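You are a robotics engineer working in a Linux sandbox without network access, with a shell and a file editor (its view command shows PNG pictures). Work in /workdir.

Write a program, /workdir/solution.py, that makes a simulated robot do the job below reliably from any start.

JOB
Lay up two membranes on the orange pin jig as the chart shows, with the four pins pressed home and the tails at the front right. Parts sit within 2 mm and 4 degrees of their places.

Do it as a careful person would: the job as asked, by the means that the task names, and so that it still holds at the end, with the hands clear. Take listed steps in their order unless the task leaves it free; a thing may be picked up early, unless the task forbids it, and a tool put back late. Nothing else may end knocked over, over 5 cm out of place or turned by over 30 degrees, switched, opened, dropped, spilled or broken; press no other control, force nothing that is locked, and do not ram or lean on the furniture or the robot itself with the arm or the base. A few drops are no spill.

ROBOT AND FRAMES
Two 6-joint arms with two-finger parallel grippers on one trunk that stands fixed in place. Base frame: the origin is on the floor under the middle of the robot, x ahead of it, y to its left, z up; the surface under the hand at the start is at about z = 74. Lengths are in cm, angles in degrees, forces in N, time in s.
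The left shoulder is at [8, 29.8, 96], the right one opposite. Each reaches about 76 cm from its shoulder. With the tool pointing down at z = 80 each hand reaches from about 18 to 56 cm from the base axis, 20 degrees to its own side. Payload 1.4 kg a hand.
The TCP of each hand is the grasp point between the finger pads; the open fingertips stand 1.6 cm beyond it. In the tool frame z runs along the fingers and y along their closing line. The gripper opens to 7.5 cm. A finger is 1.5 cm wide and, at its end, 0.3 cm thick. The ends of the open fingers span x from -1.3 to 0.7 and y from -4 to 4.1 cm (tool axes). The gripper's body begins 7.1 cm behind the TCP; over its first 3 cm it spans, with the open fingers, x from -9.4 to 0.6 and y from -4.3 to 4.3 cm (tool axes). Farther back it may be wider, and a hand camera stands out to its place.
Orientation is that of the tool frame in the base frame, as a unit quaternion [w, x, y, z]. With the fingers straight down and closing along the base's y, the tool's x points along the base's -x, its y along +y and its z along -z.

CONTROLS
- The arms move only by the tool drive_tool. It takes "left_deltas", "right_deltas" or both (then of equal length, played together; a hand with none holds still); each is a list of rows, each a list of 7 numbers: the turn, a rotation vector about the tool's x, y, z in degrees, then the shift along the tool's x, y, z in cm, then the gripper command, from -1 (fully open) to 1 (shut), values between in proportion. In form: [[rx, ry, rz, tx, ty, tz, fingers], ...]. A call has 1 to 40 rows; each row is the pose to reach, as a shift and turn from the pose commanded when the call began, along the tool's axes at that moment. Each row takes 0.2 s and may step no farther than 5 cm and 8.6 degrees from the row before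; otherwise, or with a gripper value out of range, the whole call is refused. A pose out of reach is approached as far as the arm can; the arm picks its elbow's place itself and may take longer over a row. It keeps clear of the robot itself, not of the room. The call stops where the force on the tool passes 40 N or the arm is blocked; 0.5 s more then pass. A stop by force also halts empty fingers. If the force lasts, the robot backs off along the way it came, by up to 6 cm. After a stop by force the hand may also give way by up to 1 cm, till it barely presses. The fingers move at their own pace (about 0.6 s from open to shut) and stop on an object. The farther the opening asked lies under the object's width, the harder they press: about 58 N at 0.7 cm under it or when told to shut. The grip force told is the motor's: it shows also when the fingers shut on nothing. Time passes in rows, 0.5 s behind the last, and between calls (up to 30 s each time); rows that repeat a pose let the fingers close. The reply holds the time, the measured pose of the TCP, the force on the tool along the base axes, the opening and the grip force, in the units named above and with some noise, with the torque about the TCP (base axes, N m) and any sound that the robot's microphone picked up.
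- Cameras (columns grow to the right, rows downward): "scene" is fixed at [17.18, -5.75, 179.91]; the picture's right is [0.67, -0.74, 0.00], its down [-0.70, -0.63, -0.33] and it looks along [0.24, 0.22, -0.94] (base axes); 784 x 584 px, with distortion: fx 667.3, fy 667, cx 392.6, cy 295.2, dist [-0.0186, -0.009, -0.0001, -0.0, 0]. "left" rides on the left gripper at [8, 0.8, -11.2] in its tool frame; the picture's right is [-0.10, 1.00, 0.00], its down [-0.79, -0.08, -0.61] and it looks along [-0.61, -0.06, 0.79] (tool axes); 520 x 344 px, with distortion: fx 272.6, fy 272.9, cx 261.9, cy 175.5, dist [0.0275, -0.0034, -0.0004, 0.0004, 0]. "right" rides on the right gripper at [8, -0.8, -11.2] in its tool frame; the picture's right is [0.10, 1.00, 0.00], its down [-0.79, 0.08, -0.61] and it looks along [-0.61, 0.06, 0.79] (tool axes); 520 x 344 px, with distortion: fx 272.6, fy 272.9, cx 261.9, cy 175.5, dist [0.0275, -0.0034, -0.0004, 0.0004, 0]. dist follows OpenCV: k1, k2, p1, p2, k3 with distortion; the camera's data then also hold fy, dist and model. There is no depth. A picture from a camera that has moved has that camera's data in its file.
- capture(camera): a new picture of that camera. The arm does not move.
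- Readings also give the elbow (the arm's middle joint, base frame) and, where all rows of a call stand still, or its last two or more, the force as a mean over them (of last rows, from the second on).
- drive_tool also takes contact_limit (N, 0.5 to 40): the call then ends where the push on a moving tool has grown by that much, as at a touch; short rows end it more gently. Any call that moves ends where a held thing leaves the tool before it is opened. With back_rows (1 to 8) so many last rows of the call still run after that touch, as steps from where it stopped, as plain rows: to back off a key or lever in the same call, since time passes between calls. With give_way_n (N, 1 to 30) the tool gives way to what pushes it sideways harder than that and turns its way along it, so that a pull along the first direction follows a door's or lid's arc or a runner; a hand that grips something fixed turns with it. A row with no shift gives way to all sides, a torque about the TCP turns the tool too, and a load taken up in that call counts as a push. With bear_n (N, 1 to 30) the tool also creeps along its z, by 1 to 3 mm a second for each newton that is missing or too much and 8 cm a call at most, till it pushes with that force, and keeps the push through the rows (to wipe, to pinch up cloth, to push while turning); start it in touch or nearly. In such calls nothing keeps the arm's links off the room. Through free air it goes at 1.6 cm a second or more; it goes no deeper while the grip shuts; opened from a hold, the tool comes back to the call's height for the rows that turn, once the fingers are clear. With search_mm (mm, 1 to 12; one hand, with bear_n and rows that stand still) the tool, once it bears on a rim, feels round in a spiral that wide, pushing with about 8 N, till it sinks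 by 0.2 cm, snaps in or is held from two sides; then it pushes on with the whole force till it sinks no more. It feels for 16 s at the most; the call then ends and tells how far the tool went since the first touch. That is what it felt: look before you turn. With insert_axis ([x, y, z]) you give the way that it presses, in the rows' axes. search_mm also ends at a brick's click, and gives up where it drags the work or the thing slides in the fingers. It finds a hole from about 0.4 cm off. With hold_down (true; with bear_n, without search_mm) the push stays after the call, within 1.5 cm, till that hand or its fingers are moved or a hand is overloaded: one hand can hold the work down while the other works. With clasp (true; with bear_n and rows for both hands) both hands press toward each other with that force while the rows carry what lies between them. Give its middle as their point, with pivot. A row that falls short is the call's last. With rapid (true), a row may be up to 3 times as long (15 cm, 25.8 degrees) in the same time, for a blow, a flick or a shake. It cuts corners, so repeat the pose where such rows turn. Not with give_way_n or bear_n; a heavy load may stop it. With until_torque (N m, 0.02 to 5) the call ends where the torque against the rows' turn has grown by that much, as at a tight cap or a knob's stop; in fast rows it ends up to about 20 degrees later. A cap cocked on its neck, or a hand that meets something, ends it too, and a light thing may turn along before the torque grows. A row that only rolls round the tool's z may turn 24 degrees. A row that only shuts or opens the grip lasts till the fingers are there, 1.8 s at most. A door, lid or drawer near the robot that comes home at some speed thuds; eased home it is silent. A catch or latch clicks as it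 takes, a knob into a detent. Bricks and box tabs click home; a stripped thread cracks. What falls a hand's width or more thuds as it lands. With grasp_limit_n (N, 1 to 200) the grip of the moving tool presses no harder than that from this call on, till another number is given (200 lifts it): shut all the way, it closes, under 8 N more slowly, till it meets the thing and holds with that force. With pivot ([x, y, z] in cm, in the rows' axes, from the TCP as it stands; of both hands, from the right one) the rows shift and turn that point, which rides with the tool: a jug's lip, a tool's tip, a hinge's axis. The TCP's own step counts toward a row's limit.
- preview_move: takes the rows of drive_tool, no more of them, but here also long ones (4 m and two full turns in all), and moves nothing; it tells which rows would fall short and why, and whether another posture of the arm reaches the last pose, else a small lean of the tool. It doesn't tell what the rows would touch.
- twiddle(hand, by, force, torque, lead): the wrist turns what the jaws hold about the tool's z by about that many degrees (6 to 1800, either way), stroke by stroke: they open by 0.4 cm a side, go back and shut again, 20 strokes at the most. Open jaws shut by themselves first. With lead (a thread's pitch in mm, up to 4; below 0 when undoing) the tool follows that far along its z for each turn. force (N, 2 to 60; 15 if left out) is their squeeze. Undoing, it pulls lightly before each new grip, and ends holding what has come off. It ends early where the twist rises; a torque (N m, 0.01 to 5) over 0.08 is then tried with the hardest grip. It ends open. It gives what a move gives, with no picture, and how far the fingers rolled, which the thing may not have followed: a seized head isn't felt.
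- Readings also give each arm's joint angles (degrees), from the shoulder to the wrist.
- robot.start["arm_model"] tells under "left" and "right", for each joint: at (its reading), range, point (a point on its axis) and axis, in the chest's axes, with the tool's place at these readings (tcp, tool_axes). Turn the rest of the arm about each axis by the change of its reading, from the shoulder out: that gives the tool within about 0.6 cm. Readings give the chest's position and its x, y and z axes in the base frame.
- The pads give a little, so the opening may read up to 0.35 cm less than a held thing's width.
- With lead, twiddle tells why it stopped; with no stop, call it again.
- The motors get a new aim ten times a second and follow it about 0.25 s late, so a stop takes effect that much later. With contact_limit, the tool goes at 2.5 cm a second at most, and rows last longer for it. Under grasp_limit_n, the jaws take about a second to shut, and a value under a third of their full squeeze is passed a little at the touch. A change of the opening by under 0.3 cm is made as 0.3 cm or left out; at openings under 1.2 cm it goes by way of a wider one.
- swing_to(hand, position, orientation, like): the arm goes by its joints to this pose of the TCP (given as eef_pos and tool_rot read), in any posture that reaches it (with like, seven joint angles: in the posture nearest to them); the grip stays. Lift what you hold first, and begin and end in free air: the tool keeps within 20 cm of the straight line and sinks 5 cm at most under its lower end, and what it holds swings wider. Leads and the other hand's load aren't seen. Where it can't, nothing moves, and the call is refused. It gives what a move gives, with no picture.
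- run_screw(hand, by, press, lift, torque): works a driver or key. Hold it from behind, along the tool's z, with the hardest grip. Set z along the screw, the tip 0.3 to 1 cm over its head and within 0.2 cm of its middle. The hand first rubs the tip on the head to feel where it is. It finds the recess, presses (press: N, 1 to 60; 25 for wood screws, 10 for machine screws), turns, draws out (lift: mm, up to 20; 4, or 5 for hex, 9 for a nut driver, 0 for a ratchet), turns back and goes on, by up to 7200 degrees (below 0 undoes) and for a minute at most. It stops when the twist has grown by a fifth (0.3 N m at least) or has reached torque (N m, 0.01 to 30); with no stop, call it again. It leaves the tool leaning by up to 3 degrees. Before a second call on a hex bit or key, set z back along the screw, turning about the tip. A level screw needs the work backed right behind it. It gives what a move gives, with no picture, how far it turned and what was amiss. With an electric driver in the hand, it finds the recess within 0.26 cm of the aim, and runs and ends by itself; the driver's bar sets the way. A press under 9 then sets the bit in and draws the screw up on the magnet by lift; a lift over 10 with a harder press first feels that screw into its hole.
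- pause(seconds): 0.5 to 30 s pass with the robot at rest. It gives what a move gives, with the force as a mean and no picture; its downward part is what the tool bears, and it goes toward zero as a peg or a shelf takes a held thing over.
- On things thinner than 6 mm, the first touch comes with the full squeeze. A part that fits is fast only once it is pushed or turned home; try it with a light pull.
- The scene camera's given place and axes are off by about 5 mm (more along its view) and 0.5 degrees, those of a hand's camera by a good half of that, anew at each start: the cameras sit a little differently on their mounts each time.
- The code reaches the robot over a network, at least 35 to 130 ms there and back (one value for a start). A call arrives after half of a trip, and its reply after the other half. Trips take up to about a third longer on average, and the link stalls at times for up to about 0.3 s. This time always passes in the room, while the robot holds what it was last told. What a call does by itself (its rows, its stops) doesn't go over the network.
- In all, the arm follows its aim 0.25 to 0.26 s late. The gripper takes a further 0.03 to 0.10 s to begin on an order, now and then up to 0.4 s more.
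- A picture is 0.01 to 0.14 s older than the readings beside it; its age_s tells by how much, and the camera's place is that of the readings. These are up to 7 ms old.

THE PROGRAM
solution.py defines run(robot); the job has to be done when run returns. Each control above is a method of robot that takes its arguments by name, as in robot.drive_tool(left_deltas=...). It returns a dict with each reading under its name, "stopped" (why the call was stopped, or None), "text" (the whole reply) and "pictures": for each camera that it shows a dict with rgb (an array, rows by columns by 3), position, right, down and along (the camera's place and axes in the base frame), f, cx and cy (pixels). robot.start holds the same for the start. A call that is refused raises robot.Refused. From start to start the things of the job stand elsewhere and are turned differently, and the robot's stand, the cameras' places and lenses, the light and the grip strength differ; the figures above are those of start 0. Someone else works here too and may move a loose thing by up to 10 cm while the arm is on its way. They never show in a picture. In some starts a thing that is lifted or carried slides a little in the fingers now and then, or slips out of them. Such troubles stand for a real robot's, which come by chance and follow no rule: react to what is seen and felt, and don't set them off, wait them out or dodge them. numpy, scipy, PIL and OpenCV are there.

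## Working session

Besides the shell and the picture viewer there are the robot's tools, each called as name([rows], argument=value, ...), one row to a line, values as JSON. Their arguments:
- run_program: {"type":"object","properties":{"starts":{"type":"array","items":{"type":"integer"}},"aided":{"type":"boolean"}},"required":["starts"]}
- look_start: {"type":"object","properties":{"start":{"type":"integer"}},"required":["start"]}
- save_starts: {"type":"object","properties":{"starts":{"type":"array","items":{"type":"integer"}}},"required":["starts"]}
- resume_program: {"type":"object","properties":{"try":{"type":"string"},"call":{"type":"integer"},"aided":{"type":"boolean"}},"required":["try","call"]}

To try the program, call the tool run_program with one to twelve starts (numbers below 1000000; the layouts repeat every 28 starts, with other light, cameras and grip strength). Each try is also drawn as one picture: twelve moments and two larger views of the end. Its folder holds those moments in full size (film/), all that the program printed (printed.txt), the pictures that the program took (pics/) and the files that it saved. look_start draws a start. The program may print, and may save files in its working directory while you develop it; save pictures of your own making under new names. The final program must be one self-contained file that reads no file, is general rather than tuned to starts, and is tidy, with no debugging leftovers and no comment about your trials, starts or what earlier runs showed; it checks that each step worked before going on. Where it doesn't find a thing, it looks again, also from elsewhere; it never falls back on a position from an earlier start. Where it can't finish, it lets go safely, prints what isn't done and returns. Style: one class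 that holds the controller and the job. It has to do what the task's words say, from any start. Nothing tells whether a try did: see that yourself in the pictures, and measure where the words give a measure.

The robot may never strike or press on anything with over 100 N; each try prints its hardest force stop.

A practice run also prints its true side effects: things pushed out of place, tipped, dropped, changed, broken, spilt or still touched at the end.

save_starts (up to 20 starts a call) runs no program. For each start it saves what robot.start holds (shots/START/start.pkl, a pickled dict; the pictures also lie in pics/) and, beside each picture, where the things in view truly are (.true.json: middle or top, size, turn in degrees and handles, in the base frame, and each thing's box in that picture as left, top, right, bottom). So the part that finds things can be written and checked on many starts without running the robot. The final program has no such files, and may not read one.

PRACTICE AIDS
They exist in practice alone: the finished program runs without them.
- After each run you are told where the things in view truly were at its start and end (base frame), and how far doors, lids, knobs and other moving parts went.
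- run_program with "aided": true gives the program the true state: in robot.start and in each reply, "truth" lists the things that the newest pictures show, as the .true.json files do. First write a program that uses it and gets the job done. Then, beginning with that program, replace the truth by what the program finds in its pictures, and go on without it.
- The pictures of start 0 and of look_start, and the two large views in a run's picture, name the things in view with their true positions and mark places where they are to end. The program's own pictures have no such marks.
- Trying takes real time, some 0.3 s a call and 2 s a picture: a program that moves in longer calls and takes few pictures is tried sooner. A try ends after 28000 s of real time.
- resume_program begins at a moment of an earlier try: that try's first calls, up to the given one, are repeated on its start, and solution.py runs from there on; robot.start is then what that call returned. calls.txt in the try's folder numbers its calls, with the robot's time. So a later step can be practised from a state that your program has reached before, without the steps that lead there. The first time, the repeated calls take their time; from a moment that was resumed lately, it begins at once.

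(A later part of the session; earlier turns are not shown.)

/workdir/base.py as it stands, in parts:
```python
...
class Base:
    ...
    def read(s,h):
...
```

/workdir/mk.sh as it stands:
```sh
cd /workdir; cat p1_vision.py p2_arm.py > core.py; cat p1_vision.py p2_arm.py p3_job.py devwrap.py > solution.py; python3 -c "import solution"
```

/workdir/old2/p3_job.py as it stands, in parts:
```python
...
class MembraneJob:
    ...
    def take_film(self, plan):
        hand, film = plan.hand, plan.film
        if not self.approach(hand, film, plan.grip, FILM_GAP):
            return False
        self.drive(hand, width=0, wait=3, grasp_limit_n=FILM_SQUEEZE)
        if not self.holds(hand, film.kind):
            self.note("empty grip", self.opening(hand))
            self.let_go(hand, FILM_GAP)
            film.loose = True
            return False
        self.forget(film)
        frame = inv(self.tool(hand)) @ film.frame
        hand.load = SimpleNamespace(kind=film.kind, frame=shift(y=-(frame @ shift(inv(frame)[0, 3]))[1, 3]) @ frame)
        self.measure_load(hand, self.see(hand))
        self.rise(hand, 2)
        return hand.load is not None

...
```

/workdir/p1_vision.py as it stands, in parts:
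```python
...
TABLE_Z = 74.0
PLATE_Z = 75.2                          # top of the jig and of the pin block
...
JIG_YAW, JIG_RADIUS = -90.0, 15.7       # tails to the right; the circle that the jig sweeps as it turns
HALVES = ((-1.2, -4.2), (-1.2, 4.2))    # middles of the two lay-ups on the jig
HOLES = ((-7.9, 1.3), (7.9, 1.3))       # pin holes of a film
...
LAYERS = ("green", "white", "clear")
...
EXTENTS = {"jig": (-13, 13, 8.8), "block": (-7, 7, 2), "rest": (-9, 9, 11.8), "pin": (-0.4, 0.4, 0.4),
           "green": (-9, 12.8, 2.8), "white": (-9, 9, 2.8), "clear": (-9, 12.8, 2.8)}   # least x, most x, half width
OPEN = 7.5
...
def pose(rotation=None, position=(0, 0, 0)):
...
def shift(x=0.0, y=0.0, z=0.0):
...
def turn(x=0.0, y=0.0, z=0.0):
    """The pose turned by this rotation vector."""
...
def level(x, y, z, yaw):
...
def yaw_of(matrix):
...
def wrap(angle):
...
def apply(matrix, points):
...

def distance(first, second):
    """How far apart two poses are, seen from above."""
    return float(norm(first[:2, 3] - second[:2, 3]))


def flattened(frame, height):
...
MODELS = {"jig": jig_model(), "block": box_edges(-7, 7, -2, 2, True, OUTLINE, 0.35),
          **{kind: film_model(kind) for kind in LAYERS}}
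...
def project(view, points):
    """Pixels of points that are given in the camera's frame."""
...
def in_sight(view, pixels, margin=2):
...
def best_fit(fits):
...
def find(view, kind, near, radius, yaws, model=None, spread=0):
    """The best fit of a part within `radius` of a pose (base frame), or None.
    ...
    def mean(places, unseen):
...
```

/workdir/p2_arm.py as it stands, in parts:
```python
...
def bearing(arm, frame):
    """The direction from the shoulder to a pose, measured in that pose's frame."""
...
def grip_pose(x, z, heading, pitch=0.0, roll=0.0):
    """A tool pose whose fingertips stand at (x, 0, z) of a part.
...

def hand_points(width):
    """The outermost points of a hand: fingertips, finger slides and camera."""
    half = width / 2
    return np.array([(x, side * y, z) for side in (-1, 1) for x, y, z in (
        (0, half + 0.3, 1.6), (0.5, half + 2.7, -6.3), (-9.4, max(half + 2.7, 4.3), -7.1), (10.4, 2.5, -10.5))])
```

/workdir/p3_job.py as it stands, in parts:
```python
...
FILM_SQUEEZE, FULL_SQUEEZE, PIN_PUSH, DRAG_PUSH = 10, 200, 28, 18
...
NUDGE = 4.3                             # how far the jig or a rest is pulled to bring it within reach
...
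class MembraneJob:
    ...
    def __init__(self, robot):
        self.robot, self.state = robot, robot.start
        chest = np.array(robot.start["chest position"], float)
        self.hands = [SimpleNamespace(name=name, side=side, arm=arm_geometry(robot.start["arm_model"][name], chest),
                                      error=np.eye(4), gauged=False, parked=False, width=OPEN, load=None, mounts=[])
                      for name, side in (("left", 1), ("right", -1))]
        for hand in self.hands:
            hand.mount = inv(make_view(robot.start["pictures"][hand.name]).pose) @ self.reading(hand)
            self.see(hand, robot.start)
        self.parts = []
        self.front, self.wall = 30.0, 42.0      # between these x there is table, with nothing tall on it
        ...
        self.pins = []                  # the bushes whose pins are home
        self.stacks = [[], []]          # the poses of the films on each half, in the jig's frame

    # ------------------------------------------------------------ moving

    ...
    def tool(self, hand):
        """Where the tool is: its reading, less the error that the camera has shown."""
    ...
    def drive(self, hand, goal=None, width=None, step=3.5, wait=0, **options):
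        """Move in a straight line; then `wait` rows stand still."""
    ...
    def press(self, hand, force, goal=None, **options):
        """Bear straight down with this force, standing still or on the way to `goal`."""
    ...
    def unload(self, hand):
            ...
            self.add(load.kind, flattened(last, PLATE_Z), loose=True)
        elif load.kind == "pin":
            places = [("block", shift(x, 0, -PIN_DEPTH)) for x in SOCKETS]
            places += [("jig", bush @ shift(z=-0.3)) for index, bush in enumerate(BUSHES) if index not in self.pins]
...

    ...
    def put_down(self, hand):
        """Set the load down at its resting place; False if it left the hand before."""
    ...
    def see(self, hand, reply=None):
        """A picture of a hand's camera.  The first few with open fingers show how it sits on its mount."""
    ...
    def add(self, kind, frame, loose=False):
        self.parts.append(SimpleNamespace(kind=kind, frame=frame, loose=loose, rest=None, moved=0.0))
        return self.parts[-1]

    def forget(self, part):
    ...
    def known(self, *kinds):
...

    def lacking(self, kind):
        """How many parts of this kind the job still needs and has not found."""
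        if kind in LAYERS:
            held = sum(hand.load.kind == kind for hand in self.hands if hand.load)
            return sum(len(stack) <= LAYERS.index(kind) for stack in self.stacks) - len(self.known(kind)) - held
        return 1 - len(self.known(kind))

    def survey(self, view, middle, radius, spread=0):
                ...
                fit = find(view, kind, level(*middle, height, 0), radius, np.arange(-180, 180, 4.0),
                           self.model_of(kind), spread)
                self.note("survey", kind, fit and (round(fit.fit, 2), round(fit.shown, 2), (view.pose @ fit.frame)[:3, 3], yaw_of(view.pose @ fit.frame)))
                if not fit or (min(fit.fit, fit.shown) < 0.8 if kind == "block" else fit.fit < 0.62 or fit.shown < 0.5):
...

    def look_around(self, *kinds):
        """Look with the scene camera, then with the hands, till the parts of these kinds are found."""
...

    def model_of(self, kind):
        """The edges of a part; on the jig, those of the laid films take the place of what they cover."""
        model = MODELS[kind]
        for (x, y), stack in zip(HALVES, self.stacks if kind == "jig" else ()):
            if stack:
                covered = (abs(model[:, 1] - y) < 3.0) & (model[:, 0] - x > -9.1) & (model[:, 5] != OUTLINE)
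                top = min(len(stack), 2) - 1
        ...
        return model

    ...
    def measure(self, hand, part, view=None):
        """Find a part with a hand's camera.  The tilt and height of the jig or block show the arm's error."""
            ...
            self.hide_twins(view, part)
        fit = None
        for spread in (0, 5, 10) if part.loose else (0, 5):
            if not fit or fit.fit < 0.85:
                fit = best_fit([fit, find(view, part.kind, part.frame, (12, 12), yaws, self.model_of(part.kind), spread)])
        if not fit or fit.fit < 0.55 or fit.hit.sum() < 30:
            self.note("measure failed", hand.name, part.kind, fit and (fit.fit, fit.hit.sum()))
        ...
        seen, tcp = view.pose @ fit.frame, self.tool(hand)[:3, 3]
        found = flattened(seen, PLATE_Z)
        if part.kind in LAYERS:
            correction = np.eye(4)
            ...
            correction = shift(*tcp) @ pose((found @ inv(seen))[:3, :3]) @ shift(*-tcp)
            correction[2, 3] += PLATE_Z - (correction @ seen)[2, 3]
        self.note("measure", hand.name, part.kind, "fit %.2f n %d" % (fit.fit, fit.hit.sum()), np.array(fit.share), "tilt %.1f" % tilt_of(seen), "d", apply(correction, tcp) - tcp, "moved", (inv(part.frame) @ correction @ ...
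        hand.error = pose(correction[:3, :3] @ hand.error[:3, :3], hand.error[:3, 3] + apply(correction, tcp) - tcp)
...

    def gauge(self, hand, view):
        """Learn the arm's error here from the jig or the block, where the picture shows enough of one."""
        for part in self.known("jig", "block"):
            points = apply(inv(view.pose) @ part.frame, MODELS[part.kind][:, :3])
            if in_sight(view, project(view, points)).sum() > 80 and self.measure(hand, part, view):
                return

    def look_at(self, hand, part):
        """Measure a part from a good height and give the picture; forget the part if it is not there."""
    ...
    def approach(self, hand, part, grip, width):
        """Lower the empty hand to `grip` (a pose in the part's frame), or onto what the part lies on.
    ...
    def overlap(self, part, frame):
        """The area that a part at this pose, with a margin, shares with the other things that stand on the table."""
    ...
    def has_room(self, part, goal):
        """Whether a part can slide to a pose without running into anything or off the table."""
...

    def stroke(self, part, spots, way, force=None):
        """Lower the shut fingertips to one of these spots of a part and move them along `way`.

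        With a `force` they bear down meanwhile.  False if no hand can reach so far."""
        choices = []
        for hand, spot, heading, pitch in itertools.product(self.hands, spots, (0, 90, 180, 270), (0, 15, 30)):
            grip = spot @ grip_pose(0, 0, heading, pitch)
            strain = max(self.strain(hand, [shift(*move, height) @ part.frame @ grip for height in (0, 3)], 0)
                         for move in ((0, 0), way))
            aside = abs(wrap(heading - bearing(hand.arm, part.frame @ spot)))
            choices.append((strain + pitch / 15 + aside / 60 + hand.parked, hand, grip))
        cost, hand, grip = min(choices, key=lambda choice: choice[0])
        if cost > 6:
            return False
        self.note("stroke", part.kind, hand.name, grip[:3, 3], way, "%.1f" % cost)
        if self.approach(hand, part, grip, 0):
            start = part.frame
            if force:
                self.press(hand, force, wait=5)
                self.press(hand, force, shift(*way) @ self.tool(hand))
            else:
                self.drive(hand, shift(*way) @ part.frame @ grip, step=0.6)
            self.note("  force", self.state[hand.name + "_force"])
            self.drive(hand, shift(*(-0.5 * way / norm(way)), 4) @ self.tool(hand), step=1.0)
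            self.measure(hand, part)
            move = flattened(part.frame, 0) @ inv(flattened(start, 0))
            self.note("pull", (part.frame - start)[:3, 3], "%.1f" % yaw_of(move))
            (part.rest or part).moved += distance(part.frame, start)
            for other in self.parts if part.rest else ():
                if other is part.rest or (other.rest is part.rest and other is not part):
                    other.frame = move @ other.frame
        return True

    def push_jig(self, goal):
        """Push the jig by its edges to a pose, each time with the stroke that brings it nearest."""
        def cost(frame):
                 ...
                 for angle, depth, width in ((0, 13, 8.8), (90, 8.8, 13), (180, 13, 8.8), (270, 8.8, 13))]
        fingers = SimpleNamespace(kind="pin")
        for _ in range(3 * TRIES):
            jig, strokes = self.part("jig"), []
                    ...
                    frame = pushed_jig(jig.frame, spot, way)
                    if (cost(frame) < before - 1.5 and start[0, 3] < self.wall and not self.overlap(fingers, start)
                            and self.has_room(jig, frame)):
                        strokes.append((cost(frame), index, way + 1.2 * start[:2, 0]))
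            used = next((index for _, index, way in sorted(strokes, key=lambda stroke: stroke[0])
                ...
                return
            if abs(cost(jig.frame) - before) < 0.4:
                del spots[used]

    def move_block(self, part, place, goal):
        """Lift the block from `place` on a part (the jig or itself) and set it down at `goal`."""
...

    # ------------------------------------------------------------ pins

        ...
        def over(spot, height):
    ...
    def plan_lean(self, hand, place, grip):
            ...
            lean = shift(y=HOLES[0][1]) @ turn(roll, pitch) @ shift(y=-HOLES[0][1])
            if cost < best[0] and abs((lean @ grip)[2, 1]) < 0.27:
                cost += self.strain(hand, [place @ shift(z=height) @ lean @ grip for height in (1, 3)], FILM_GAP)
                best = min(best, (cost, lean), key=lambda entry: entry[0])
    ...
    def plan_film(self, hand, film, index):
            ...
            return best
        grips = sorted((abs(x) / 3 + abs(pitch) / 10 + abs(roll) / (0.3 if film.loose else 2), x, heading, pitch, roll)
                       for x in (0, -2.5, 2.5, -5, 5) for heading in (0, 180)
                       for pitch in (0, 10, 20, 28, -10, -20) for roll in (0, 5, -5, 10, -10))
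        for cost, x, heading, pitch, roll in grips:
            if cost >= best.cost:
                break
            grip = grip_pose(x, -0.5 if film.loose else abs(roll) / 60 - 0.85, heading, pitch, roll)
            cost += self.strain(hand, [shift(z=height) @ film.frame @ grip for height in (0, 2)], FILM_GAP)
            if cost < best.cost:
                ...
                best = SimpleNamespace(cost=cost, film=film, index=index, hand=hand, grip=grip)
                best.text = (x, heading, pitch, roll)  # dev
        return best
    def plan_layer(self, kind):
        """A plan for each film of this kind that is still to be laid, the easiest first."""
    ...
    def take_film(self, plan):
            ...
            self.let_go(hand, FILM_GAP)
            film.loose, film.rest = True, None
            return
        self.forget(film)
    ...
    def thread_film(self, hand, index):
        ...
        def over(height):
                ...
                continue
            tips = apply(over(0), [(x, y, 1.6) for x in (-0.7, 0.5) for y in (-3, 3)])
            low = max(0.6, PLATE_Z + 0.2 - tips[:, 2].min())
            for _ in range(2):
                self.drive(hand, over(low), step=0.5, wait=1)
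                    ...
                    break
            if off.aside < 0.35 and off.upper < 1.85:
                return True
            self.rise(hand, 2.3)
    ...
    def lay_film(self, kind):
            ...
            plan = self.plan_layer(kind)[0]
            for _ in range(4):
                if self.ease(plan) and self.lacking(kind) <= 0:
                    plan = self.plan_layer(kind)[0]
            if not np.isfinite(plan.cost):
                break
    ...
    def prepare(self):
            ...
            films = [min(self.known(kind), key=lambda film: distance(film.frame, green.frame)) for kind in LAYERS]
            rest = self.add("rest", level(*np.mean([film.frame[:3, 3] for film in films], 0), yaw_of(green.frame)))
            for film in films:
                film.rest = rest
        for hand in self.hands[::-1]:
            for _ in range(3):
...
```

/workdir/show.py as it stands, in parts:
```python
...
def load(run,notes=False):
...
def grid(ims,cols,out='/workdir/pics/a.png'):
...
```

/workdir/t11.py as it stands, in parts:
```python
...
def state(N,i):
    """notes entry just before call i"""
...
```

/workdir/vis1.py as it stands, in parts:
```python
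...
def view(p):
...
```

```bash
cd /workdir; mkdir -p old3; cp p1_vision.py p2_arm.py p3_job.py old3/; cat exp1.py | head -60; python3 - <<'E'
import re
s=open('p3_job.py').read()
def rep(a,b,n=1):
    global s
    assert s.count(a)==n,(a,s.count(a))
    s=s.replace(a,b)

# --- block riding on the jig
rep('''        self.stacks = [[], []]          # the poses of the films on each half, in the jig's frame
''','''        self.stacks = [[], []]          # the poses of the films on each half, in the jig's frame
        self.seat = None                # the block's pose in the jig's frame, while it stands there
''')
rep('''            self.see(hand, robot.start)
''','''            hand.lens = self.see(hand, robot.start)
''')
rep('''        self.parts.append(SimpleNamespace(kind=kind, frame=frame, loose=loose, rest=None, moved=0.0))''',
'''        self.parts.append(SimpleNamespace(kind=kind, frame=frame, loose=loose, moved=0.0))''')
rep('''    def lacking(self, kind):
        """How many parts of this kind the job still needs and has not found."""
''','''    def rest_under(self, film):
        return next((rest for rest in self.known("rest") if covers("rest", inv(rest.frame) @ film.frame[:, 3])), None)

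    def lacking(self, kind):
        """How many parts of this kind the job still needs and has not found."""
''')
rep('''        return 1 - len(self.known(kind))
''','''        return 1 - len(self.known(kind)) - (kind == "block" and self.seat is not None)
''')
rep('''                           self.model_of(kind), spread)
''','''                           self.model_of(kind, np.array([0, 0, 100])), spread)
''')
rep('''    def model_of(self, kind):
        """The edges of a part; on the jig, those of the laid films take the place of what they cover."""
        model = MODELS[kind]
        for (x, y), stack in zip(HALVES, self.stacks if kind == "jig" else ()):
            if stack:
''','''    def model_of(self, kind, eye):
        """The edges of a part as seen from `eye`; on the jig, laid films take the place of what they cover."""
        model = MODELS[kind]
        for height in (0, 0.6, 1.2) if kind == "jig" and self.seat is not None else ():
            sight = model[:, :3] + (eye - model[:, :3]) * height / eye[2]
            model = model[~covers("block", apply(inv(self.seat), sight).T, 0.5)]
        for (x, y), stack in zip(HALVES, self.stacks if kind == "jig" else ()):
            if stack:
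''')
rep('''        fit = None
        for spread in (0, 5, 10) if part.loose else (0, 5):
            if not fit or fit.fit < 0.85:
                fit = best_fit([fit, find(view, part.kind, part.frame, (12, 12), yaws, self.model_of(part.kind), spread)])
''','''        fit, model = None, self.model_of(part.kind, (inv(part.frame) @ view.pose)[:3, 3])
        for spread in (0, 5, 10) if part.loose else (0, 5):
            if not fit or fit.fit < 0.85:
                fit = best_fit([fit, find(view, part.kind, part.frame, (12, 12), yaws, model, spread)])
''')
rep('''        found = flattened(seen, PLATE_Z)
''','''        found = flattened(seen, part.frame[2, 3])
''')
rep('''            correction[2, 3] += PLATE_Z - (correction @ seen)[2, 3]
''','''            correction[2, 3] += (found - correction @ seen)[2, 3]
''')
rep('''    def gauge(self, hand, view):
        """Learn the arm's error here from the jig or the block, where the picture shows enough of one."""
        for part in self.known("jig", "block"):
            points = apply(inv(view.pose) @ part.frame, MODELS[part.kind][:, :3])
            if in_sight(view, project(view, points)).sum() > 80 and self.measure(hand, part, view):
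                return
''','''    def shows(self, hand, tool, part):
        """Whether a hand's camera has enough of a part in its picture when the tool is at this pose."""
        points = apply(hand.mount @ inv(tool) @ part.frame, MODELS[part.kind][:, :3])
        return in_sight(hand.lens, project(hand.lens, points)).sum() > 80

    def gauge(self, hand, view):
        """Learn the arm's error here from the jig or the block, where the picture shows enough of one."""
        for part in self.known("jig", "block"):
            if self.shows(hand, self.tool(hand), part) and self.measure(hand, part, view):
                return
''')
a=s.index('    def stroke(self'); b=s.index('    def push_jig')
s=s[:a]+'''    def stroke(self, part, spots, way, force=None):
        """Lower the shut fingertips to one of these spots of a part and move them along `way`.

        With a `force` they bear down meanwhile.  False if no hand can reach so far."""
        choices = []
        for hand, spot, heading, pitch in itertools.product(self.hands, spots, range(0, 360, 45), (0, 15, 30)):
            grip = spot @ grip_pose(0, 0, heading, pitch)
            strain = max(self.strain(hand, [shift(*move, height) @ part.frame @ grip for height in (0, 3)], 0)
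                         for move in ((0, 0), way))
            blind = sum(not self.shows(hand, shift(z=height) @ part.frame @ grip, part) for height in (0, 7))
            aside = abs(wrap(heading - bearing(hand.arm, part.frame @ spot)))
            choices.append((strain + 1.5 * blind + pitch / 15 + aside / 60 + hand.parked, hand, grip))
        cost, hand, grip = min(choices, key=lambda choice: choice[0])
        if cost > 6:
            return False
        self.note("stroke", part.kind, hand.name, grip[:3, 3], way, "%.1f" % cost)
        if self.approach(hand, part, grip, 0):
            start, rest = part.frame, part.kind in LAYERS and self.rest_under(part)
            mates = [rest] + [film for film in self.known(*LAYERS) if self.rest_under(film) is rest] if rest else []
            if force:
                self.press(hand, force, wait=5)
                self.press(hand, force, shift(*way) @ self.tool(hand))
            else:
                self.drive(hand, shift(*way) @ part.frame @ grip, step=0.6)
            self.note("  force", self.state[hand.name + "_force"])
            self.drive(hand, shift(*(-0.5 * way / norm(way)), 4) @ self.tool(hand), step=1.0)
            if not self.measure(hand, part):
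                self.look_at(hand, part)
            move = flattened(part.frame, 0) @ inv(flattened(start, 0))
            self.note("pull", (part.frame - start)[:3, 3], "%.1f" % yaw_of(move))
            for mate in mates:
                mate.frame = mate.frame if mate is part else move @ mate.frame
        return True

'''+s[b:]
rep('''            if abs(cost(jig.frame) - before) < 0.4:
                del spots[used]
''','''            failures[used] += cost(jig.frame) > before - 1
''')
rep('''        fingers = SimpleNamespace(kind="pin")
''','''        fingers, failures = SimpleNamespace(kind="pin"), [0] * len(spots)
''')
rep('''                    if (cost(frame) < before - 1.5 and start[0, 3] < self.wall and not self.overlap(fingers, start)
                            and self.has_room(jig, frame)):
''','''                    if (cost(frame) < before - 1.5 * 3 ** failures[index] and start[0, 3] < self.wall
                            and not self.overlap(fingers, start) and self.has_room(jig, frame)):
''')
a=s.index('    def move_block(self'); b=s.index('    # ------------------------------------------------------------ pins')
s=s[:a]+'''    def move_block(self, goal):
        """Lift the block and set it down at `goal`, either way round."""
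        grips = [grip_pose(0, -0.7, heading, pitch) for pitch in (0, 15, -15) for heading in (0, 180)]
        for _ in range(4):
            block = self.part("block")
            if distance(block.frame, goal) < 1.5:
                return
            _, hand, grip, end = min(
                ((hand.parked + self.strain(hand, [block.frame @ grip, end @ grip], OPEN), hand, grip, end)
                 for hand, grip, end in itertools.product(self.hands, grips, (goal, goal @ turn(z=180)))),
                key=lambda choice: choice[0] + abs(yaw_of(inv(block.frame) @ choice[3])) / 90)
            if self.approach(hand, block, grip, OPEN):
                self.forget(block)
                hand.load = SimpleNamespace(kind="block", frame=inv(grip), origin=end @ grip)
                self.drive(hand, width=0, wait=3, grasp_limit_n=FULL_SQUEEZE)
                self.put_down(hand)
                self.look_at(hand, self.part("block"))

    def turn_jig(self):
        """Turn the jig round till its tails' end lies to the right.  The block, which is in the way, rides on it."""
        jig_home, block_home = self.part("jig").frame, self.part("block").frame
        self.move_block(jig_home @ shift(HALVES[0][0], HOLES[0][1], PLATE_Z - TABLE_Z))
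        block = self.part("block")
        if covers("jig", inv(self.part("jig").frame) @ block.frame[:, 3]):
            self.seat = inv(self.part("jig").frame) @ block.frame
            self.forget(block)
        room = min(self.wall - JIG_RADIUS - 1.5, self.front + JIG_RADIUS - 3)
        for x in (room, jig_home[0, 3]):
            self.push_jig(level(x, *jig_home[1:3, 3], JIG_YAW))
        if self.seat is not None:
            self.add("block", self.part("jig").frame @ self.seat)
            self.move_block(block_home)
            self.seat = None

    def way_nearer(self, part, shoulder, length):
        """The pose at this distance to which a part can slide that is nearest to a shoulder; None if none gains much."""
        goals = [shift(*(length * turn(z=angle)[:2, 0])) @ part.frame for angle in range(0, 360, 15)]
        return min((goal for goal in goals if length > 1.5 and self.has_room(part, goal)
                    and distance(goal, shoulder) < distance(part.frame, shoulder) - length / 3),
                   key=lambda goal: distance(goal, shoulder), default=None)

    def ease(self, plan):
        """Slide a film that is hard to bring, or else the jig, a little toward the nearer arm; False if neither helps."""
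        film, jig, rest = plan.film, self.part("jig"), self.rest_under(plan.film)
        shoulder = min((shift(*hand.arm.base) for hand in self.hands), key=lambda base: distance(base, film.frame))
        part, guide, spots = film, film, [shift(x) for x in (0, -6, 6)]
        if rest:
            part = rest
            guide = min(self.known(*LAYERS), key=lambda mate: distance(mate.frame, rest.frame))
            spots = [inv(guide.frame) @ rest.frame @ shift(0, y, -1.3) for y in (-4.5, 4.5)]
        goal = self.way_nearer(part, shoulder, NUDGE - part.moved)
        if plan.cost > 5 and distance(film.frame, shoulder) > 50 and goal is not None:
            self.note("ease", part.kind, (goal - part.frame)[:2, 3], plan.cost)
            start, way = part.frame, (goal - part.frame)[:2, 3]
            if self.stroke(guide, spots, way * (1 + 0.7 / norm(way)), DRAG_PUSH):
                part.moved += max(0.7, distance(start, part.frame)) if rest else 0.3
                return True
        goal = self.way_nearer(jig, shoulder, NUDGE - jig.moved)
        if plan.cost > 10 and goal is not None:
            self.note("ease", "jig", (goal - jig.frame)[:2, 3], plan.cost)
            jig.moved = NUDGE
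            self.push_jig(goal)
            return True
        return False

'''+s[b:]
rep('''        elif load.kind == "pin":
''','''        elif load.kind == "block":
            self.add("block", flattened(last, (load.origin @ load.frame)[2, 3]))
        else:
''')
rep('''            film.loose, film.rest = True, None
''','''            film.loose = True
''')
rep('''            rest = self.add("rest", level(*np.mean([film.frame[:3, 3] for film in films], 0), yaw_of(green.frame)))
            for film in films:
                film.rest = rest
''','''            self.add("rest", level(*np.mean([film.frame[:3, 3] for film in films], 0), yaw_of(green.frame)))
''')
rep('''            for _ in range(4):
                if self.ease(plan) and self.lacking(kind) <= 0:
                    plan = self.plan_layer(kind)[0]
''','''            while self.ease(plan):
                if self.lacking(kind) > 0:
                    self.look_around(kind)
                plan = self.plan_layer(kind)[0]
''')
# --- dip of the fingertips under the holes
rep('''            if cost < best[0] and abs((lean @ grip)[2, 1]) < 0.27:
''','''            cost += 8 * max(0.0, dip(lean @ grip) - 1.3)
            if cost < best[0] and abs((lean @ grip)[2, 1]) < 0.27:
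''')
rep('''        grips = sorted((abs(x) / 3 + abs(pitch) / 10 + abs(roll) / (0.3 if film.loose else 2), x, heading, pitch, roll)
                       for x in (0, -2.5, 2.5, -5, 5) for heading in (0, 180)
                       for pitch in (0, 10, 20, 28, -10, -20) for roll in (0, 5, -5, 10, -10))
        for cost, x, heading, pitch, roll in grips:
''','''        grips = sorted((abs(x) / 3 + abs(pitch) / 10 + abs(roll) / (0.3 if film.loose else 2) + (depth < 0.8),
                        x, depth, heading, pitch, roll)
                       for x in (0, -2.5, 2.5, -5, 5) for depth in (0.55, 0.85)[:2 - film.loose] for heading in (0, 180)
                       for pitch in (0, 10, 20, 28, -10, -20) for roll in (0, 5, -5, 10, -10))
        for cost, x, depth, heading, pitch, roll in grips:
''')
rep('''            grip = grip_pose(x, -0.5 if film.loose else abs(roll) / 60 - 0.85, heading, pitch, roll)
''','''            grip = grip_pose(x, abs(roll) / 60 - depth, heading, pitch, roll)
''')
rep("best.text = (x, heading, pitch, roll)","best.text = (x, depth, heading, pitch, roll)")
rep('''            tips = apply(over(0), [(x, y, 1.6) for x in (-0.7, 0.5) for y in (-3, 3)])
            low = max(0.6, PLATE_Z + 0.2 - tips[:, 2].min())
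''','''            low = max(0.6, dip(shift(z=-PLATE_Z) @ over(0)) + 0.2)
''')
rep('''            if off.aside < 0.35 and off.upper < 1.85:
''','''            if off.aside < 0.35 and off.upper < max(1.85, low + 0.3):
''')
open('p3_job.py','w').write(s)

s=open('p1_vision.py').read()
rep('''def distance(first, second):
''','''def covers(kind, points, margin=0.0):
    """Whether points (x, y, ... in a part's frame) lie over or under that part."""
    low, high, half = EXTENTS[kind]
    return (points[0] > low - margin) & (points[0] < high + margin) & (abs(points[1]) < half + margin)


def distance(first, second):
''')
open('p1_vision.py','w').write(s)
s=open('p2_arm.py').read()
rep('''def hand_points(width):
''','''def dip(tool):
    """How far the fingertips of a tool that holds a film reach under z = 0."""
    return -apply(tool, [(x, y, 1.6) for x in (-0.7, 0.5) for y in (-3, 3)])[:, 2].min()


def hand_points(width):
''')
open('p2_arm.py','w').write(s)
E
sh mk.sh
```

```text
def _force(self,hand,tag):
    self.state=self.robot.pause(seconds=0.6); print(tag,self.state[hand.name+'_force'],self.state[hand.name+'_wrist_torque'],self.opening(hand))
def _jig(self):
    jig=self.part("jig"); hand=self.hands[1]
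    pin=[t for t in self.robot.start['truth'] if t['name']=='register pin' and t['centre'][2]<75.6]
    P=level(33.3,10.2,74,0)
    for hd,h in ((50,10),(50,5),(90,5),(10,5)):
        self.travel(hand,P@grip_pose(0,h,hd,10),2.6); v=self.see(hand); self.measure(hand,jig,v)
    end=-1 if jig.frame[1,0]>0 else 1
    g=shift(y=1.35)@grip_pose(end*12.55,-1.0,0,0)
    if not (self.approach(hand,jig,g,7.0) or self.approach(hand,jig,g,7.0)): return
    self.drive(hand,width=0,wait=3,grasp_limit_n=200); _force(self,hand,'shut')
    self.measure(hand,jig); F=jig.frame
    self.rise(hand,2); _force(self,hand,'up2'); self.see(hand)
    self.rise(hand,2); _force(self,hand,'up4'); self.see(hand); self.robot.capture(camera='scene')
    for a in (-20,-45):
        self.drive(hand,shift(x=-3,z=4)@F@turn(z=a)@g,step=1.5); self.see(hand)
    self.robot.capture(camera='scene')
    self.drive(hand,shift(x=-1,y=-2)@F@turn(z=-36)@g,step=1.0)
    self.let_go(hand,7.0); self.park(hand)
def _rest(self):
    hand=self.hands[1]
    w=min(self.known('white'),key=lambda p:p.frame[1,3]); c=min(self.known('clear'),key=lambda p:p.frame[1,3])
    self.look_at(hand,w)
    g=shift(y=4.5)@grip_pose(0,-1.4,0,0)
    print(self.approach(hand,w,g,0.0))
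    _force(self,hand,'down'); self.see(hand)
    print('tool',(inv(w.frame)@self.tool(hand))[:3,3])
    self.drive(hand,wait=5,bear_n=12); _force(self,hand,'bear'); self.measure(hand,w); print('tool',(inv(w.frame)@self.tool(hand))[:3,3])
    for k in range(3):
        self.drive(hand,w.frame@shift(y=-1.5)@inv(w.frame)@self.tool(hand),step=.5,bear_n=12); self.measure(hand,w); print('tool',(inv(w.frame)@self.tool(hand))[:3,3],self.state['right_force'])
        if (inv(w.frame)@self.tool(hand))[1,3]<3.6: break
    self.rise(hand,4); self.park(hand)
def _run(self):
    self.prepare()
    (_jig if yaw_of(self.part('jig').frame)>0 else _rest)(self)
MembraneJob.run=_run
```

```bash
cd /workdir; python3 - <<'E'
s=open('p3_job.py').read()
s=s.replace('''            self.move_block(block_home)
            self.seat = None
''','''            self.seat = None
            self.move_block(block_home)
''')
open('p3_job.py','w').write(s)
import cv2,glob,numpy as np
from show import grid
ims=[]
for n in (0,4,6,12,16,21):
    im=cv2.imread(glob.glob(f'shots/{n}/pics/*scene.png')[0])[...,::-1]; ims.append(cv2.resize(im,None,fx=.65,fy=.65,interpolation=cv2.INTER_AREA))
grid(ims,3)
E
sh mk.sh
```

```text
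(no output)
```

View /workdir/pics/a.png

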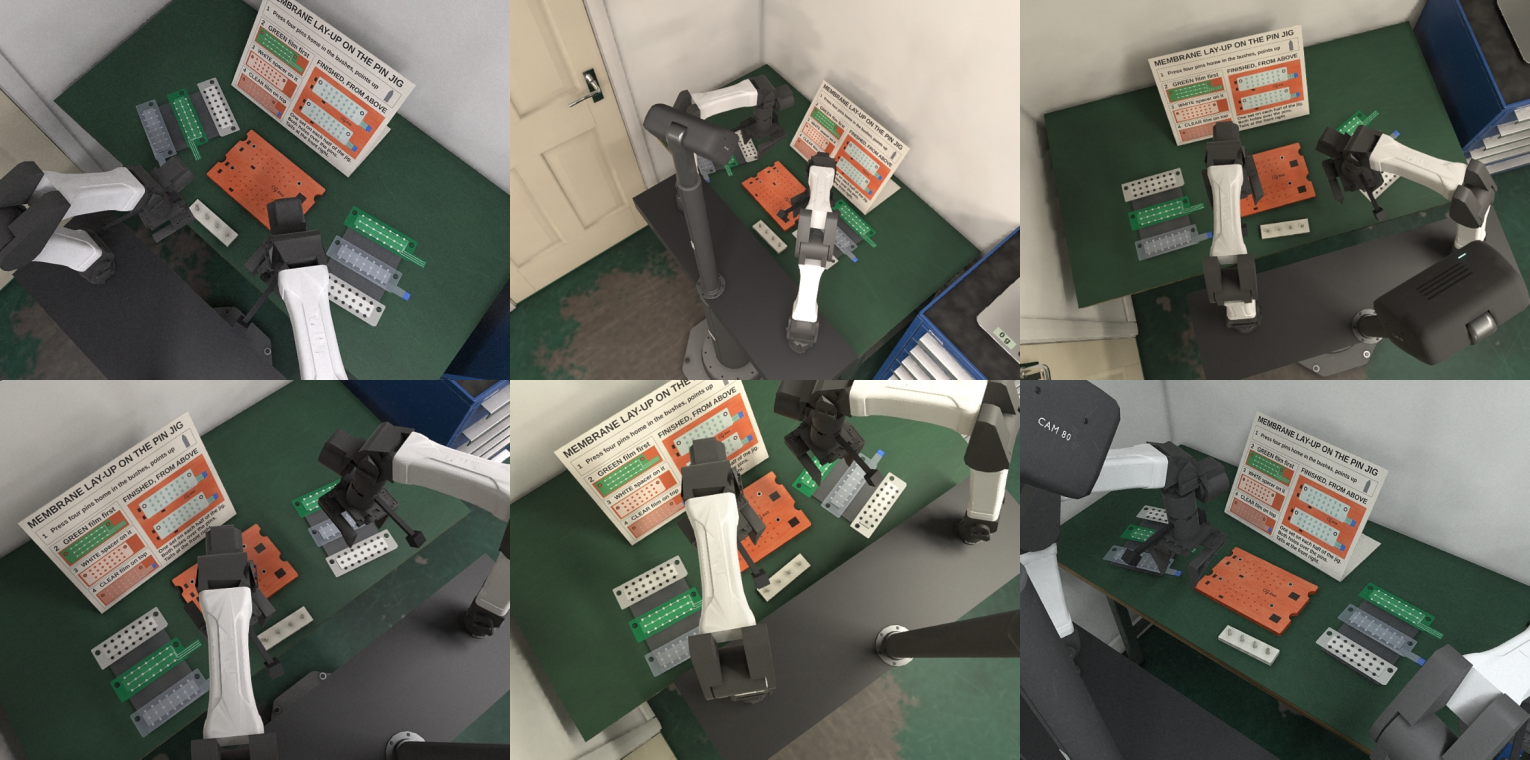

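run_program(starts=[2,21,15,6,12,19], aided=true)

```text
start 2: the program ran to its end; ended at 1231 s after 813 calls; force stops 0; side effects: none; picture: runs/027_start2/film.png
truly, at the start (base frame, cm): pin jig middle [52.9, 2.2, 74.6], turned 103.0 degrees; clear keypad film middle [37.5, 29.6, 76.0], turned -83.0 degrees; green keypad film middle [46.4, 30.6, 76.0], turned -83.0 degrees; white spacer film middle [55.2, 33.6, 76.0], turned -83.0 degrees; white spacer film middle [33.4, -27.0, 76.0], turned -83.0 degrees; clear keypad film middle [42.6, -27.8, 76.0], turned -83.0 degrees; green keypad film middle [51.5, -26.7, 76.0], turned -83.0 degrees; register pin middle [32.2, 10.4, 75.7], turned -82.0 degrees; register pin middle [32.7, 7.1, 75.7], turned -82.0 degrees; register pin middle [33.2, 3.7, 75.7], turned -82.0 degrees; register pin middle [36.8, -9.1, 75.5], turned -173.0 degrees; pin block middle [32.9, 5.4, 74.6], turned -82.0 degrees; film rest middle [42.3, -25.9, 75.0], turned -83.0 degrees; film rest middle [46.2, 32.5, 75.0], turned -83.0 degrees
truly, at the end (base frame, cm): pin jig middle [52.2, 1.9, 74.6], turned -86.0 degrees; clear keypad film middle [37.5, 29.6, 76.0], turned -83.0 degrees; green keypad film middle [46.4, 30.6, 76.0], turned -83.0 degrees; white spacer film middle [55.2, 33.6, 76.0], turned -83.0 degrees; white spacer film middle [33.4, -26.9, 76.0], turned -83.0 degrees; clear keypad film middle [42.6, -27.7, 76.0], turned -83.0 degrees; green keypad film middle [52.7, -26.2, 76.0], turned -81.0 degrees; register pin middle [48.7, 10.8, 75.7], turned 98.0 degrees; register pin middle [58.2, -4.4, 75.7], turned 57.0 degrees; register pin middle [57.0, 11.4, 75.7], turned 110.0 degrees;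 register pin middle [49.8, -5.0, 75.7], turned 25.0 degrees; door lever middle [8.9, 72.2, 102.1], turned to -0.0 degrees (shut 0.0, open 40.0); film rest middle [46.2, 32.5, 75.0], turned -83.0 degrees; film rest middle [42.4, -25.8, 75.0], turned -83.0 degrees
truly, parts that move: door lever turns from 0 (shut) to 40 (open) degrees: -0 at the start, -0 to -0 on the way, -0 at the end
Not finished: a green film could not be laid

start 21: the program ran to its end; ended at 476 s after 382 calls; force stops 0; side effects: none; picture: runs/027_start21/film.png
truly, at the start (base frame, cm): pin jig middle [53.5, 19.0, 74.6], turned -90.0 degrees; clear keypad film middle [43.9, 47.8, 76.0], turned -73.0 degrees; green keypad film middle [52.6, 50.4, 76.0], turned -73.0 degrees; white spacer film middle [60.7, 54.8, 76.0], turned -73.0 degrees; white spacer film middle [48.7, -11.5, 76.0], turned -94.0 degrees; clear keypad film middle [57.5, -14.1, 76.0], turned -94.0 degrees; green keypad film middle [66.5, -14.8, 76.0], turned -94.0 degrees; register pin middle [38.1, 15.4, 75.7], turned -86.0 degrees; register pin middle [38.3, 12.0, 75.7], turned -86.0 degrees; register pin middle [38.5, 8.6, 75.7], turned -86.0 degrees; register pin middle [38.8, 5.2, 75.7], turned -86.0 degrees; pin block middle [38.4, 10.3, 74.6], turned -86.0 degrees; film rest middle [52.0, 52.2, 75.0], turned -73.0 degrees
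truly, at the end (base frame, cm): pin jig middle [52.2, 16.3, 74.6], turned -88.0 degrees; clear keypad film middle [56.4, 15.8, 75.4], turned -88.0 degrees; green keypad film middle [56.5, 15.8, 75.2], turned -88.0 degrees; white spacer film middle [48.0, 17.4, 75.3], turned -88.0 degrees; white spacer film middle [56.3, 17.7, 75.3], turned -88.0 degrees; clear keypad film middle [48.1, 15.5, 75.4], turned -88.0 degrees; green keypad film middle [48.0, 15.5, 75.2], turned -88.0 degrees; register pin middle [57.3, 25.6, 75.7], turned -92.0 degrees; register pin middle [58.0, 9.9, 75.7], turned -104.0 degrees; register pin middle [48.9, 25.3, 75.7], turned -83.0 degrees; register pin middle [49.6, 9.5, 75.7], turned -95.0 degrees; film rest middle [49.8, 51.1, 75.0], turned -73.0 degrees; pin block middle [38.3, 10.7, 74.6], turned -86.0 degrees
truly, parts that move: door lever turns from 0 (shut) to 40 (open) degrees: -0 at the start, -0 to -0 on the way, -0 at the end

start 15: the program ran to its end; ended at 281 s after 224 calls; force stops 2, the hardest at 44 N; side effects: none; picture: runs/027_start15/film.png
truly, at the start (base frame, cm): pin jig middle [48.5, 4.0, 74.6], turned -90.0 degrees; clear keypad film middle [44.9, 32.7, 76.0], turned -85.0 degrees; green keypad film middle [53.9, 33.5, 76.0], turned -85.0 degrees; white spacer film middle [62.7, 36.1, 76.0], turned -85.0 degrees; white spacer film middle [39.5, -27.3, 76.0], turned -71.0 degrees; clear keypad film middle [48.7, -26.3, 76.0], turned -71.0 degrees; green keypad film middle [57.2, -23.4, 76.0], turned -71.0 degrees; register pin middle [33.3, 0.5, 75.7], turned -101.0 degrees; register pin middle [32.7, -2.8, 75.7], turned -101.0 degrees; register pin middle [32.0,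 -6.2, 75.7], turned -101.0 degrees; register pin middle [31.4, -9.5, 75.7], turned -101.0 degrees; pin block middle [32.4, -4.5, 74.6], turned -101.0 degrees; film rest middle [53.7, 35.4, 75.0], turned -85.0 degrees; film rest middle [48.1, -24.5, 75.0], turned -71.0 degrees
truly, at the end (base frame, cm): pin jig middle [45.8, 3.1, 74.6], turned -88.0 degrees; clear keypad film middle [44.9, 32.7, 76.0], turned -85.0 degrees; green keypad film middle [50.0, 2.6, 75.2], turned -88.0 degrees; white spacer film middle [62.7, 36.1, 76.0], turned -85.0 degrees; white spacer film middle [40.1, -27.7, 76.0], turned -73.0 degrees; clear keypad film middle [49.2, -26.8, 76.0], turned -72.0 degrees; green keypad film middle [62.4, -21.6, 74.3], turned -73.0 degrees; register pin middle [51.0, 12.4, 75.7], turned -98.0 degrees; register pin middle [51.5, -3.4, 75.7], turned -102.0 degrees; register pin middle [42.6, 12.1, 75.7], turned -113.0 degrees; register pin middle [43.1, -3.7, 75.7], turned -60.0 degrees; film rest middle [53.7, 35.4, 75.0], turned -85.0 degrees; film rest middle [49.1, -25.0, 75.0], turned -73.0 degrees
Not finished: a green film could not be laid

start 6: the program ran to its end; ended at 639 s after 500 calls; force stops 0; side effects: none; picture: runs/027_start6/film.png
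truly, at the start (base frame, cm): pin jig middle [43.5, 14.0, 74.6], turned -90.0 degrees; clear keypad film middle [33.2, 44.3, 76.0], turned -89.0 degrees; green keypad film middle [42.2, 44.5, 76.0], turned -89.0 degrees; white spacer film middle [51.1, 46.5, 76.0], turned -89.0 degrees; white spacer film middle [34.5, -20.9, 76.0], turned -64.0 degrees; clear keypad film middle [43.4, -18.7, 76.0], turned -64.0 degrees; green keypad film middle [51.5, -14.8, 76.0], turned -64.0 degrees; register pin middle [28.5, 17.7, 75.7], turned -98.0 degrees; register pin middle [28.0, 14.3, 75.7], turned -98.0 degrees; register pin middle [27.6, 10.9, 75.7], turned -98.0 degrees; register pin middle [27.1, 7.5, 75.7], turned -98.0 degrees; pin block middle [27.8, 12.6, 74.6], turned -98.0 degrees; film rest middle [42.6, -17.0, 75.0], turned -64.0 degrees; film rest middle [42.2, 46.4, 75.0], turned -89.0 degrees; lay-up chart middle [70.8, 15.6, 87.3], turned -91.0 degrees
truly, at the end (base frame, cm): pin jig middle [43.5, 14.0, 74.6], turned -90.0 degrees; clear keypad film middle [47.7, 13.3, 75.4], turned -90.0 degrees; green keypad film middle [47.8, 13.3, 75.2], turned -90.0 degrees; white spacer film middle [47.8, 15.1, 75.3], turned -90.0 degrees; white spacer film middle [39.3, 15.2, 75.3], turned -90.0 degrees; clear keypad film middle [39.3, 13.3, 75.4], turned -90.0 degrees; green keypad film middle [39.3, 13.3, 75.2], turned -90.0 degrees; register pin middle [49.0, 23.1, 75.7], turned -61.0 degrees; register pin middle [49.0, 7.3, 75.7], turned -74.0 degrees; register pin middle [40.6, 23.1, 75.7], turned -53.0 degrees; register pin middle [40.6, 7.3, 75.7], turned -68.0 degrees; film rest middle [42.2, 46.4, 75.0], turned -89.0 degrees; pin block middle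 [27.7, 12.6, 74.6], turned -98.0 degrees; film rest middle [42.6, -17.0, 75.0], turned -64.0 degrees; digital scale middle [59.8, -70.0, 96.9], turned -90.0 degrees
truly, parts that move: door lever turns from 0 (shut) to 40 (open) degrees: -0 at the start, -0 to -0 on the way, -0 at the end

start 12: the program ran to its end; ended at 383 s after 317 calls; force stops 0; side effects: none; picture: runs/027_start12/film.png
truly, at the start (base frame, cm): pin jig middle [48.5, 4.0, 74.6], turned -90.0 degrees; clear keypad film middle [32.8, 30.9, 76.0], turned -91.0 degrees; green keypad film middle [41.8, 30.8, 76.0], turned -91.0 degrees; white spacer film middle [50.8, 32.6, 76.0], turned -91.0 degrees; white spacer film middle [34.7, -25.1, 76.0], turned -100.0 degrees; clear keypad film middle [43.3, -28.5, 76.0], turned -100.0 degrees; green keypad film middle [52.1, -30.1, 76.0], turned -100.0 degrees; register pin middle [31.5, 7.1, 75.7], turned -94.0 degrees; register pin middle [31.3, 3.7, 75.7], turned -94.0 degrees; register pin middle [31.1, 0.3, 75.7], turned -94.0 degrees; register pin middle [30.9, -3.1, 75.7], turned -94.0 degrees; film rest middle [43.6, -26.7, 75.0], turned -100.0 degrees; pin block middle [31.2, 2.0, 74.6], turned -94.0 degrees; film rest middle [41.8, 32.7, 75.0], turned -91.0 degrees; lay-up chart middle [71.3, 14.8, 87.3], turned -87.0 degrees
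truly, at the end (base frame, cm): pin jig middle [48.5, 4.0, 74.6], turned -90.0 degrees; clear keypad film middle [32.8, 30.9, 76.0], turned -91.0 degrees; green keypad film middle [41.8, 30.8, 76.0], turned -91.0 degrees; white spacer film middle [50.8, 32.6, 76.0], turned -91.0 degrees; white spacer film middle [34.7, -25.1, 76.0], turned -100.0 degrees; clear keypad film middle [43.3, -28.5, 76.0], turned -100.0 degrees; green keypad film middle [52.1, -30.1, 76.0], turned -100.0 degrees; register pin middle [55.7, 11.0, 75.6], turned -100.0 degrees; register pin middle [54.0, 13.1, 75.7], turned -77.0 degrees; register pin middle [54.0, -2.7, 75.7], turned -83.0 degrees; register pin middle [45.6, 13.1, 75.7], turned -107.0 degrees; film rest middle [41.8, 32.7, 75.0], turned -91.0 degrees; film rest middle [43.6, -26.7, 75.0], turned -100.0 degrees
Not finished: a pin could not be set

start 19: the program ran to its end; ended at 366 s after 316 calls; force stops 0; side effects: none; picture: runs/027_start19/film.png
truly, at the start (base frame, cm): pin jig middle [48.5, 9.0, 74.6], turned -90.0 degrees; clear keypad film middle [41.1, 38.2, 76.0], turned -80.0 degrees; green keypad film middle [49.9, 39.8, 76.0], turned -80.0 degrees; white spacer film middle [58.5, 43.3, 76.0], turned -80.0 degrees; white spacer film middle [41.1, -21.7, 76.0], turned -91.0 degrees; clear keypad film middle [50.1, -23.7, 76.0], turned -91.0 degrees; green keypad film middle [59.1, -23.8, 76.0], turned -91.0 degrees; register pin middle [32.5, 18.6, 75.7], turned -84.0 degrees; register pin middle [32.9, 15.3, 75.7], turned -84.0 degrees; register pin middle [33.3, 11.9, 75.7], turned -84.0 degrees; register pin middle [33.6, 8.5, 75.7], turned -84.0 degrees; pin block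 middle [33.1, 13.6, 74.6], turned -84.0 degrees; film rest middle [49.6, 41.7, 75.0], turned -80.0 degrees; film rest middle [50.1, -21.8, 75.0], turned -91.0 degrees; lay-up chart middle [75.9, 9.2, 87.3], turned -92.0 degrees
truly, at the end (base frame, cm): pin jig middle [48.6, 9.0, 74.6], turned -90.0 degrees; clear keypad film middle [52.8, 8.2, 75.4], turned -90.0 degrees; green keypad film middle [52.8, 8.3, 75.2], turned -90.0 degrees; white spacer film middle [52.7, 10.1, 75.3], turned -90.0 degrees; white spacer film middle [44.3, 10.1, 75.3], turned -90.0 degrees; clear keypad film middle [44.3, 8.2, 75.4], turned -90.0 degrees; green keypad film middle [44.4, 8.3, 75.2], turned -90.0 degrees; register pin middle [54.1, 18.0, 75.7], turned -106.0 degrees; register pin middle [54.0, 2.2, 75.7], turned -115.0 degrees; register pin middle [45.7, 18.0, 75.7], turned -98.0 degrees; register pin middle [45.6, 2.3, 75.7], turned -127.0 degrees; film rest middle [47.0, 41.0, 75.0], turned -80.0 degrees; pin block middle [33.1, 13.7, 74.6], turned -84.0 degrees; film rest middle [47.9, -22.2, 75.0], turned -91.0 degrees
```

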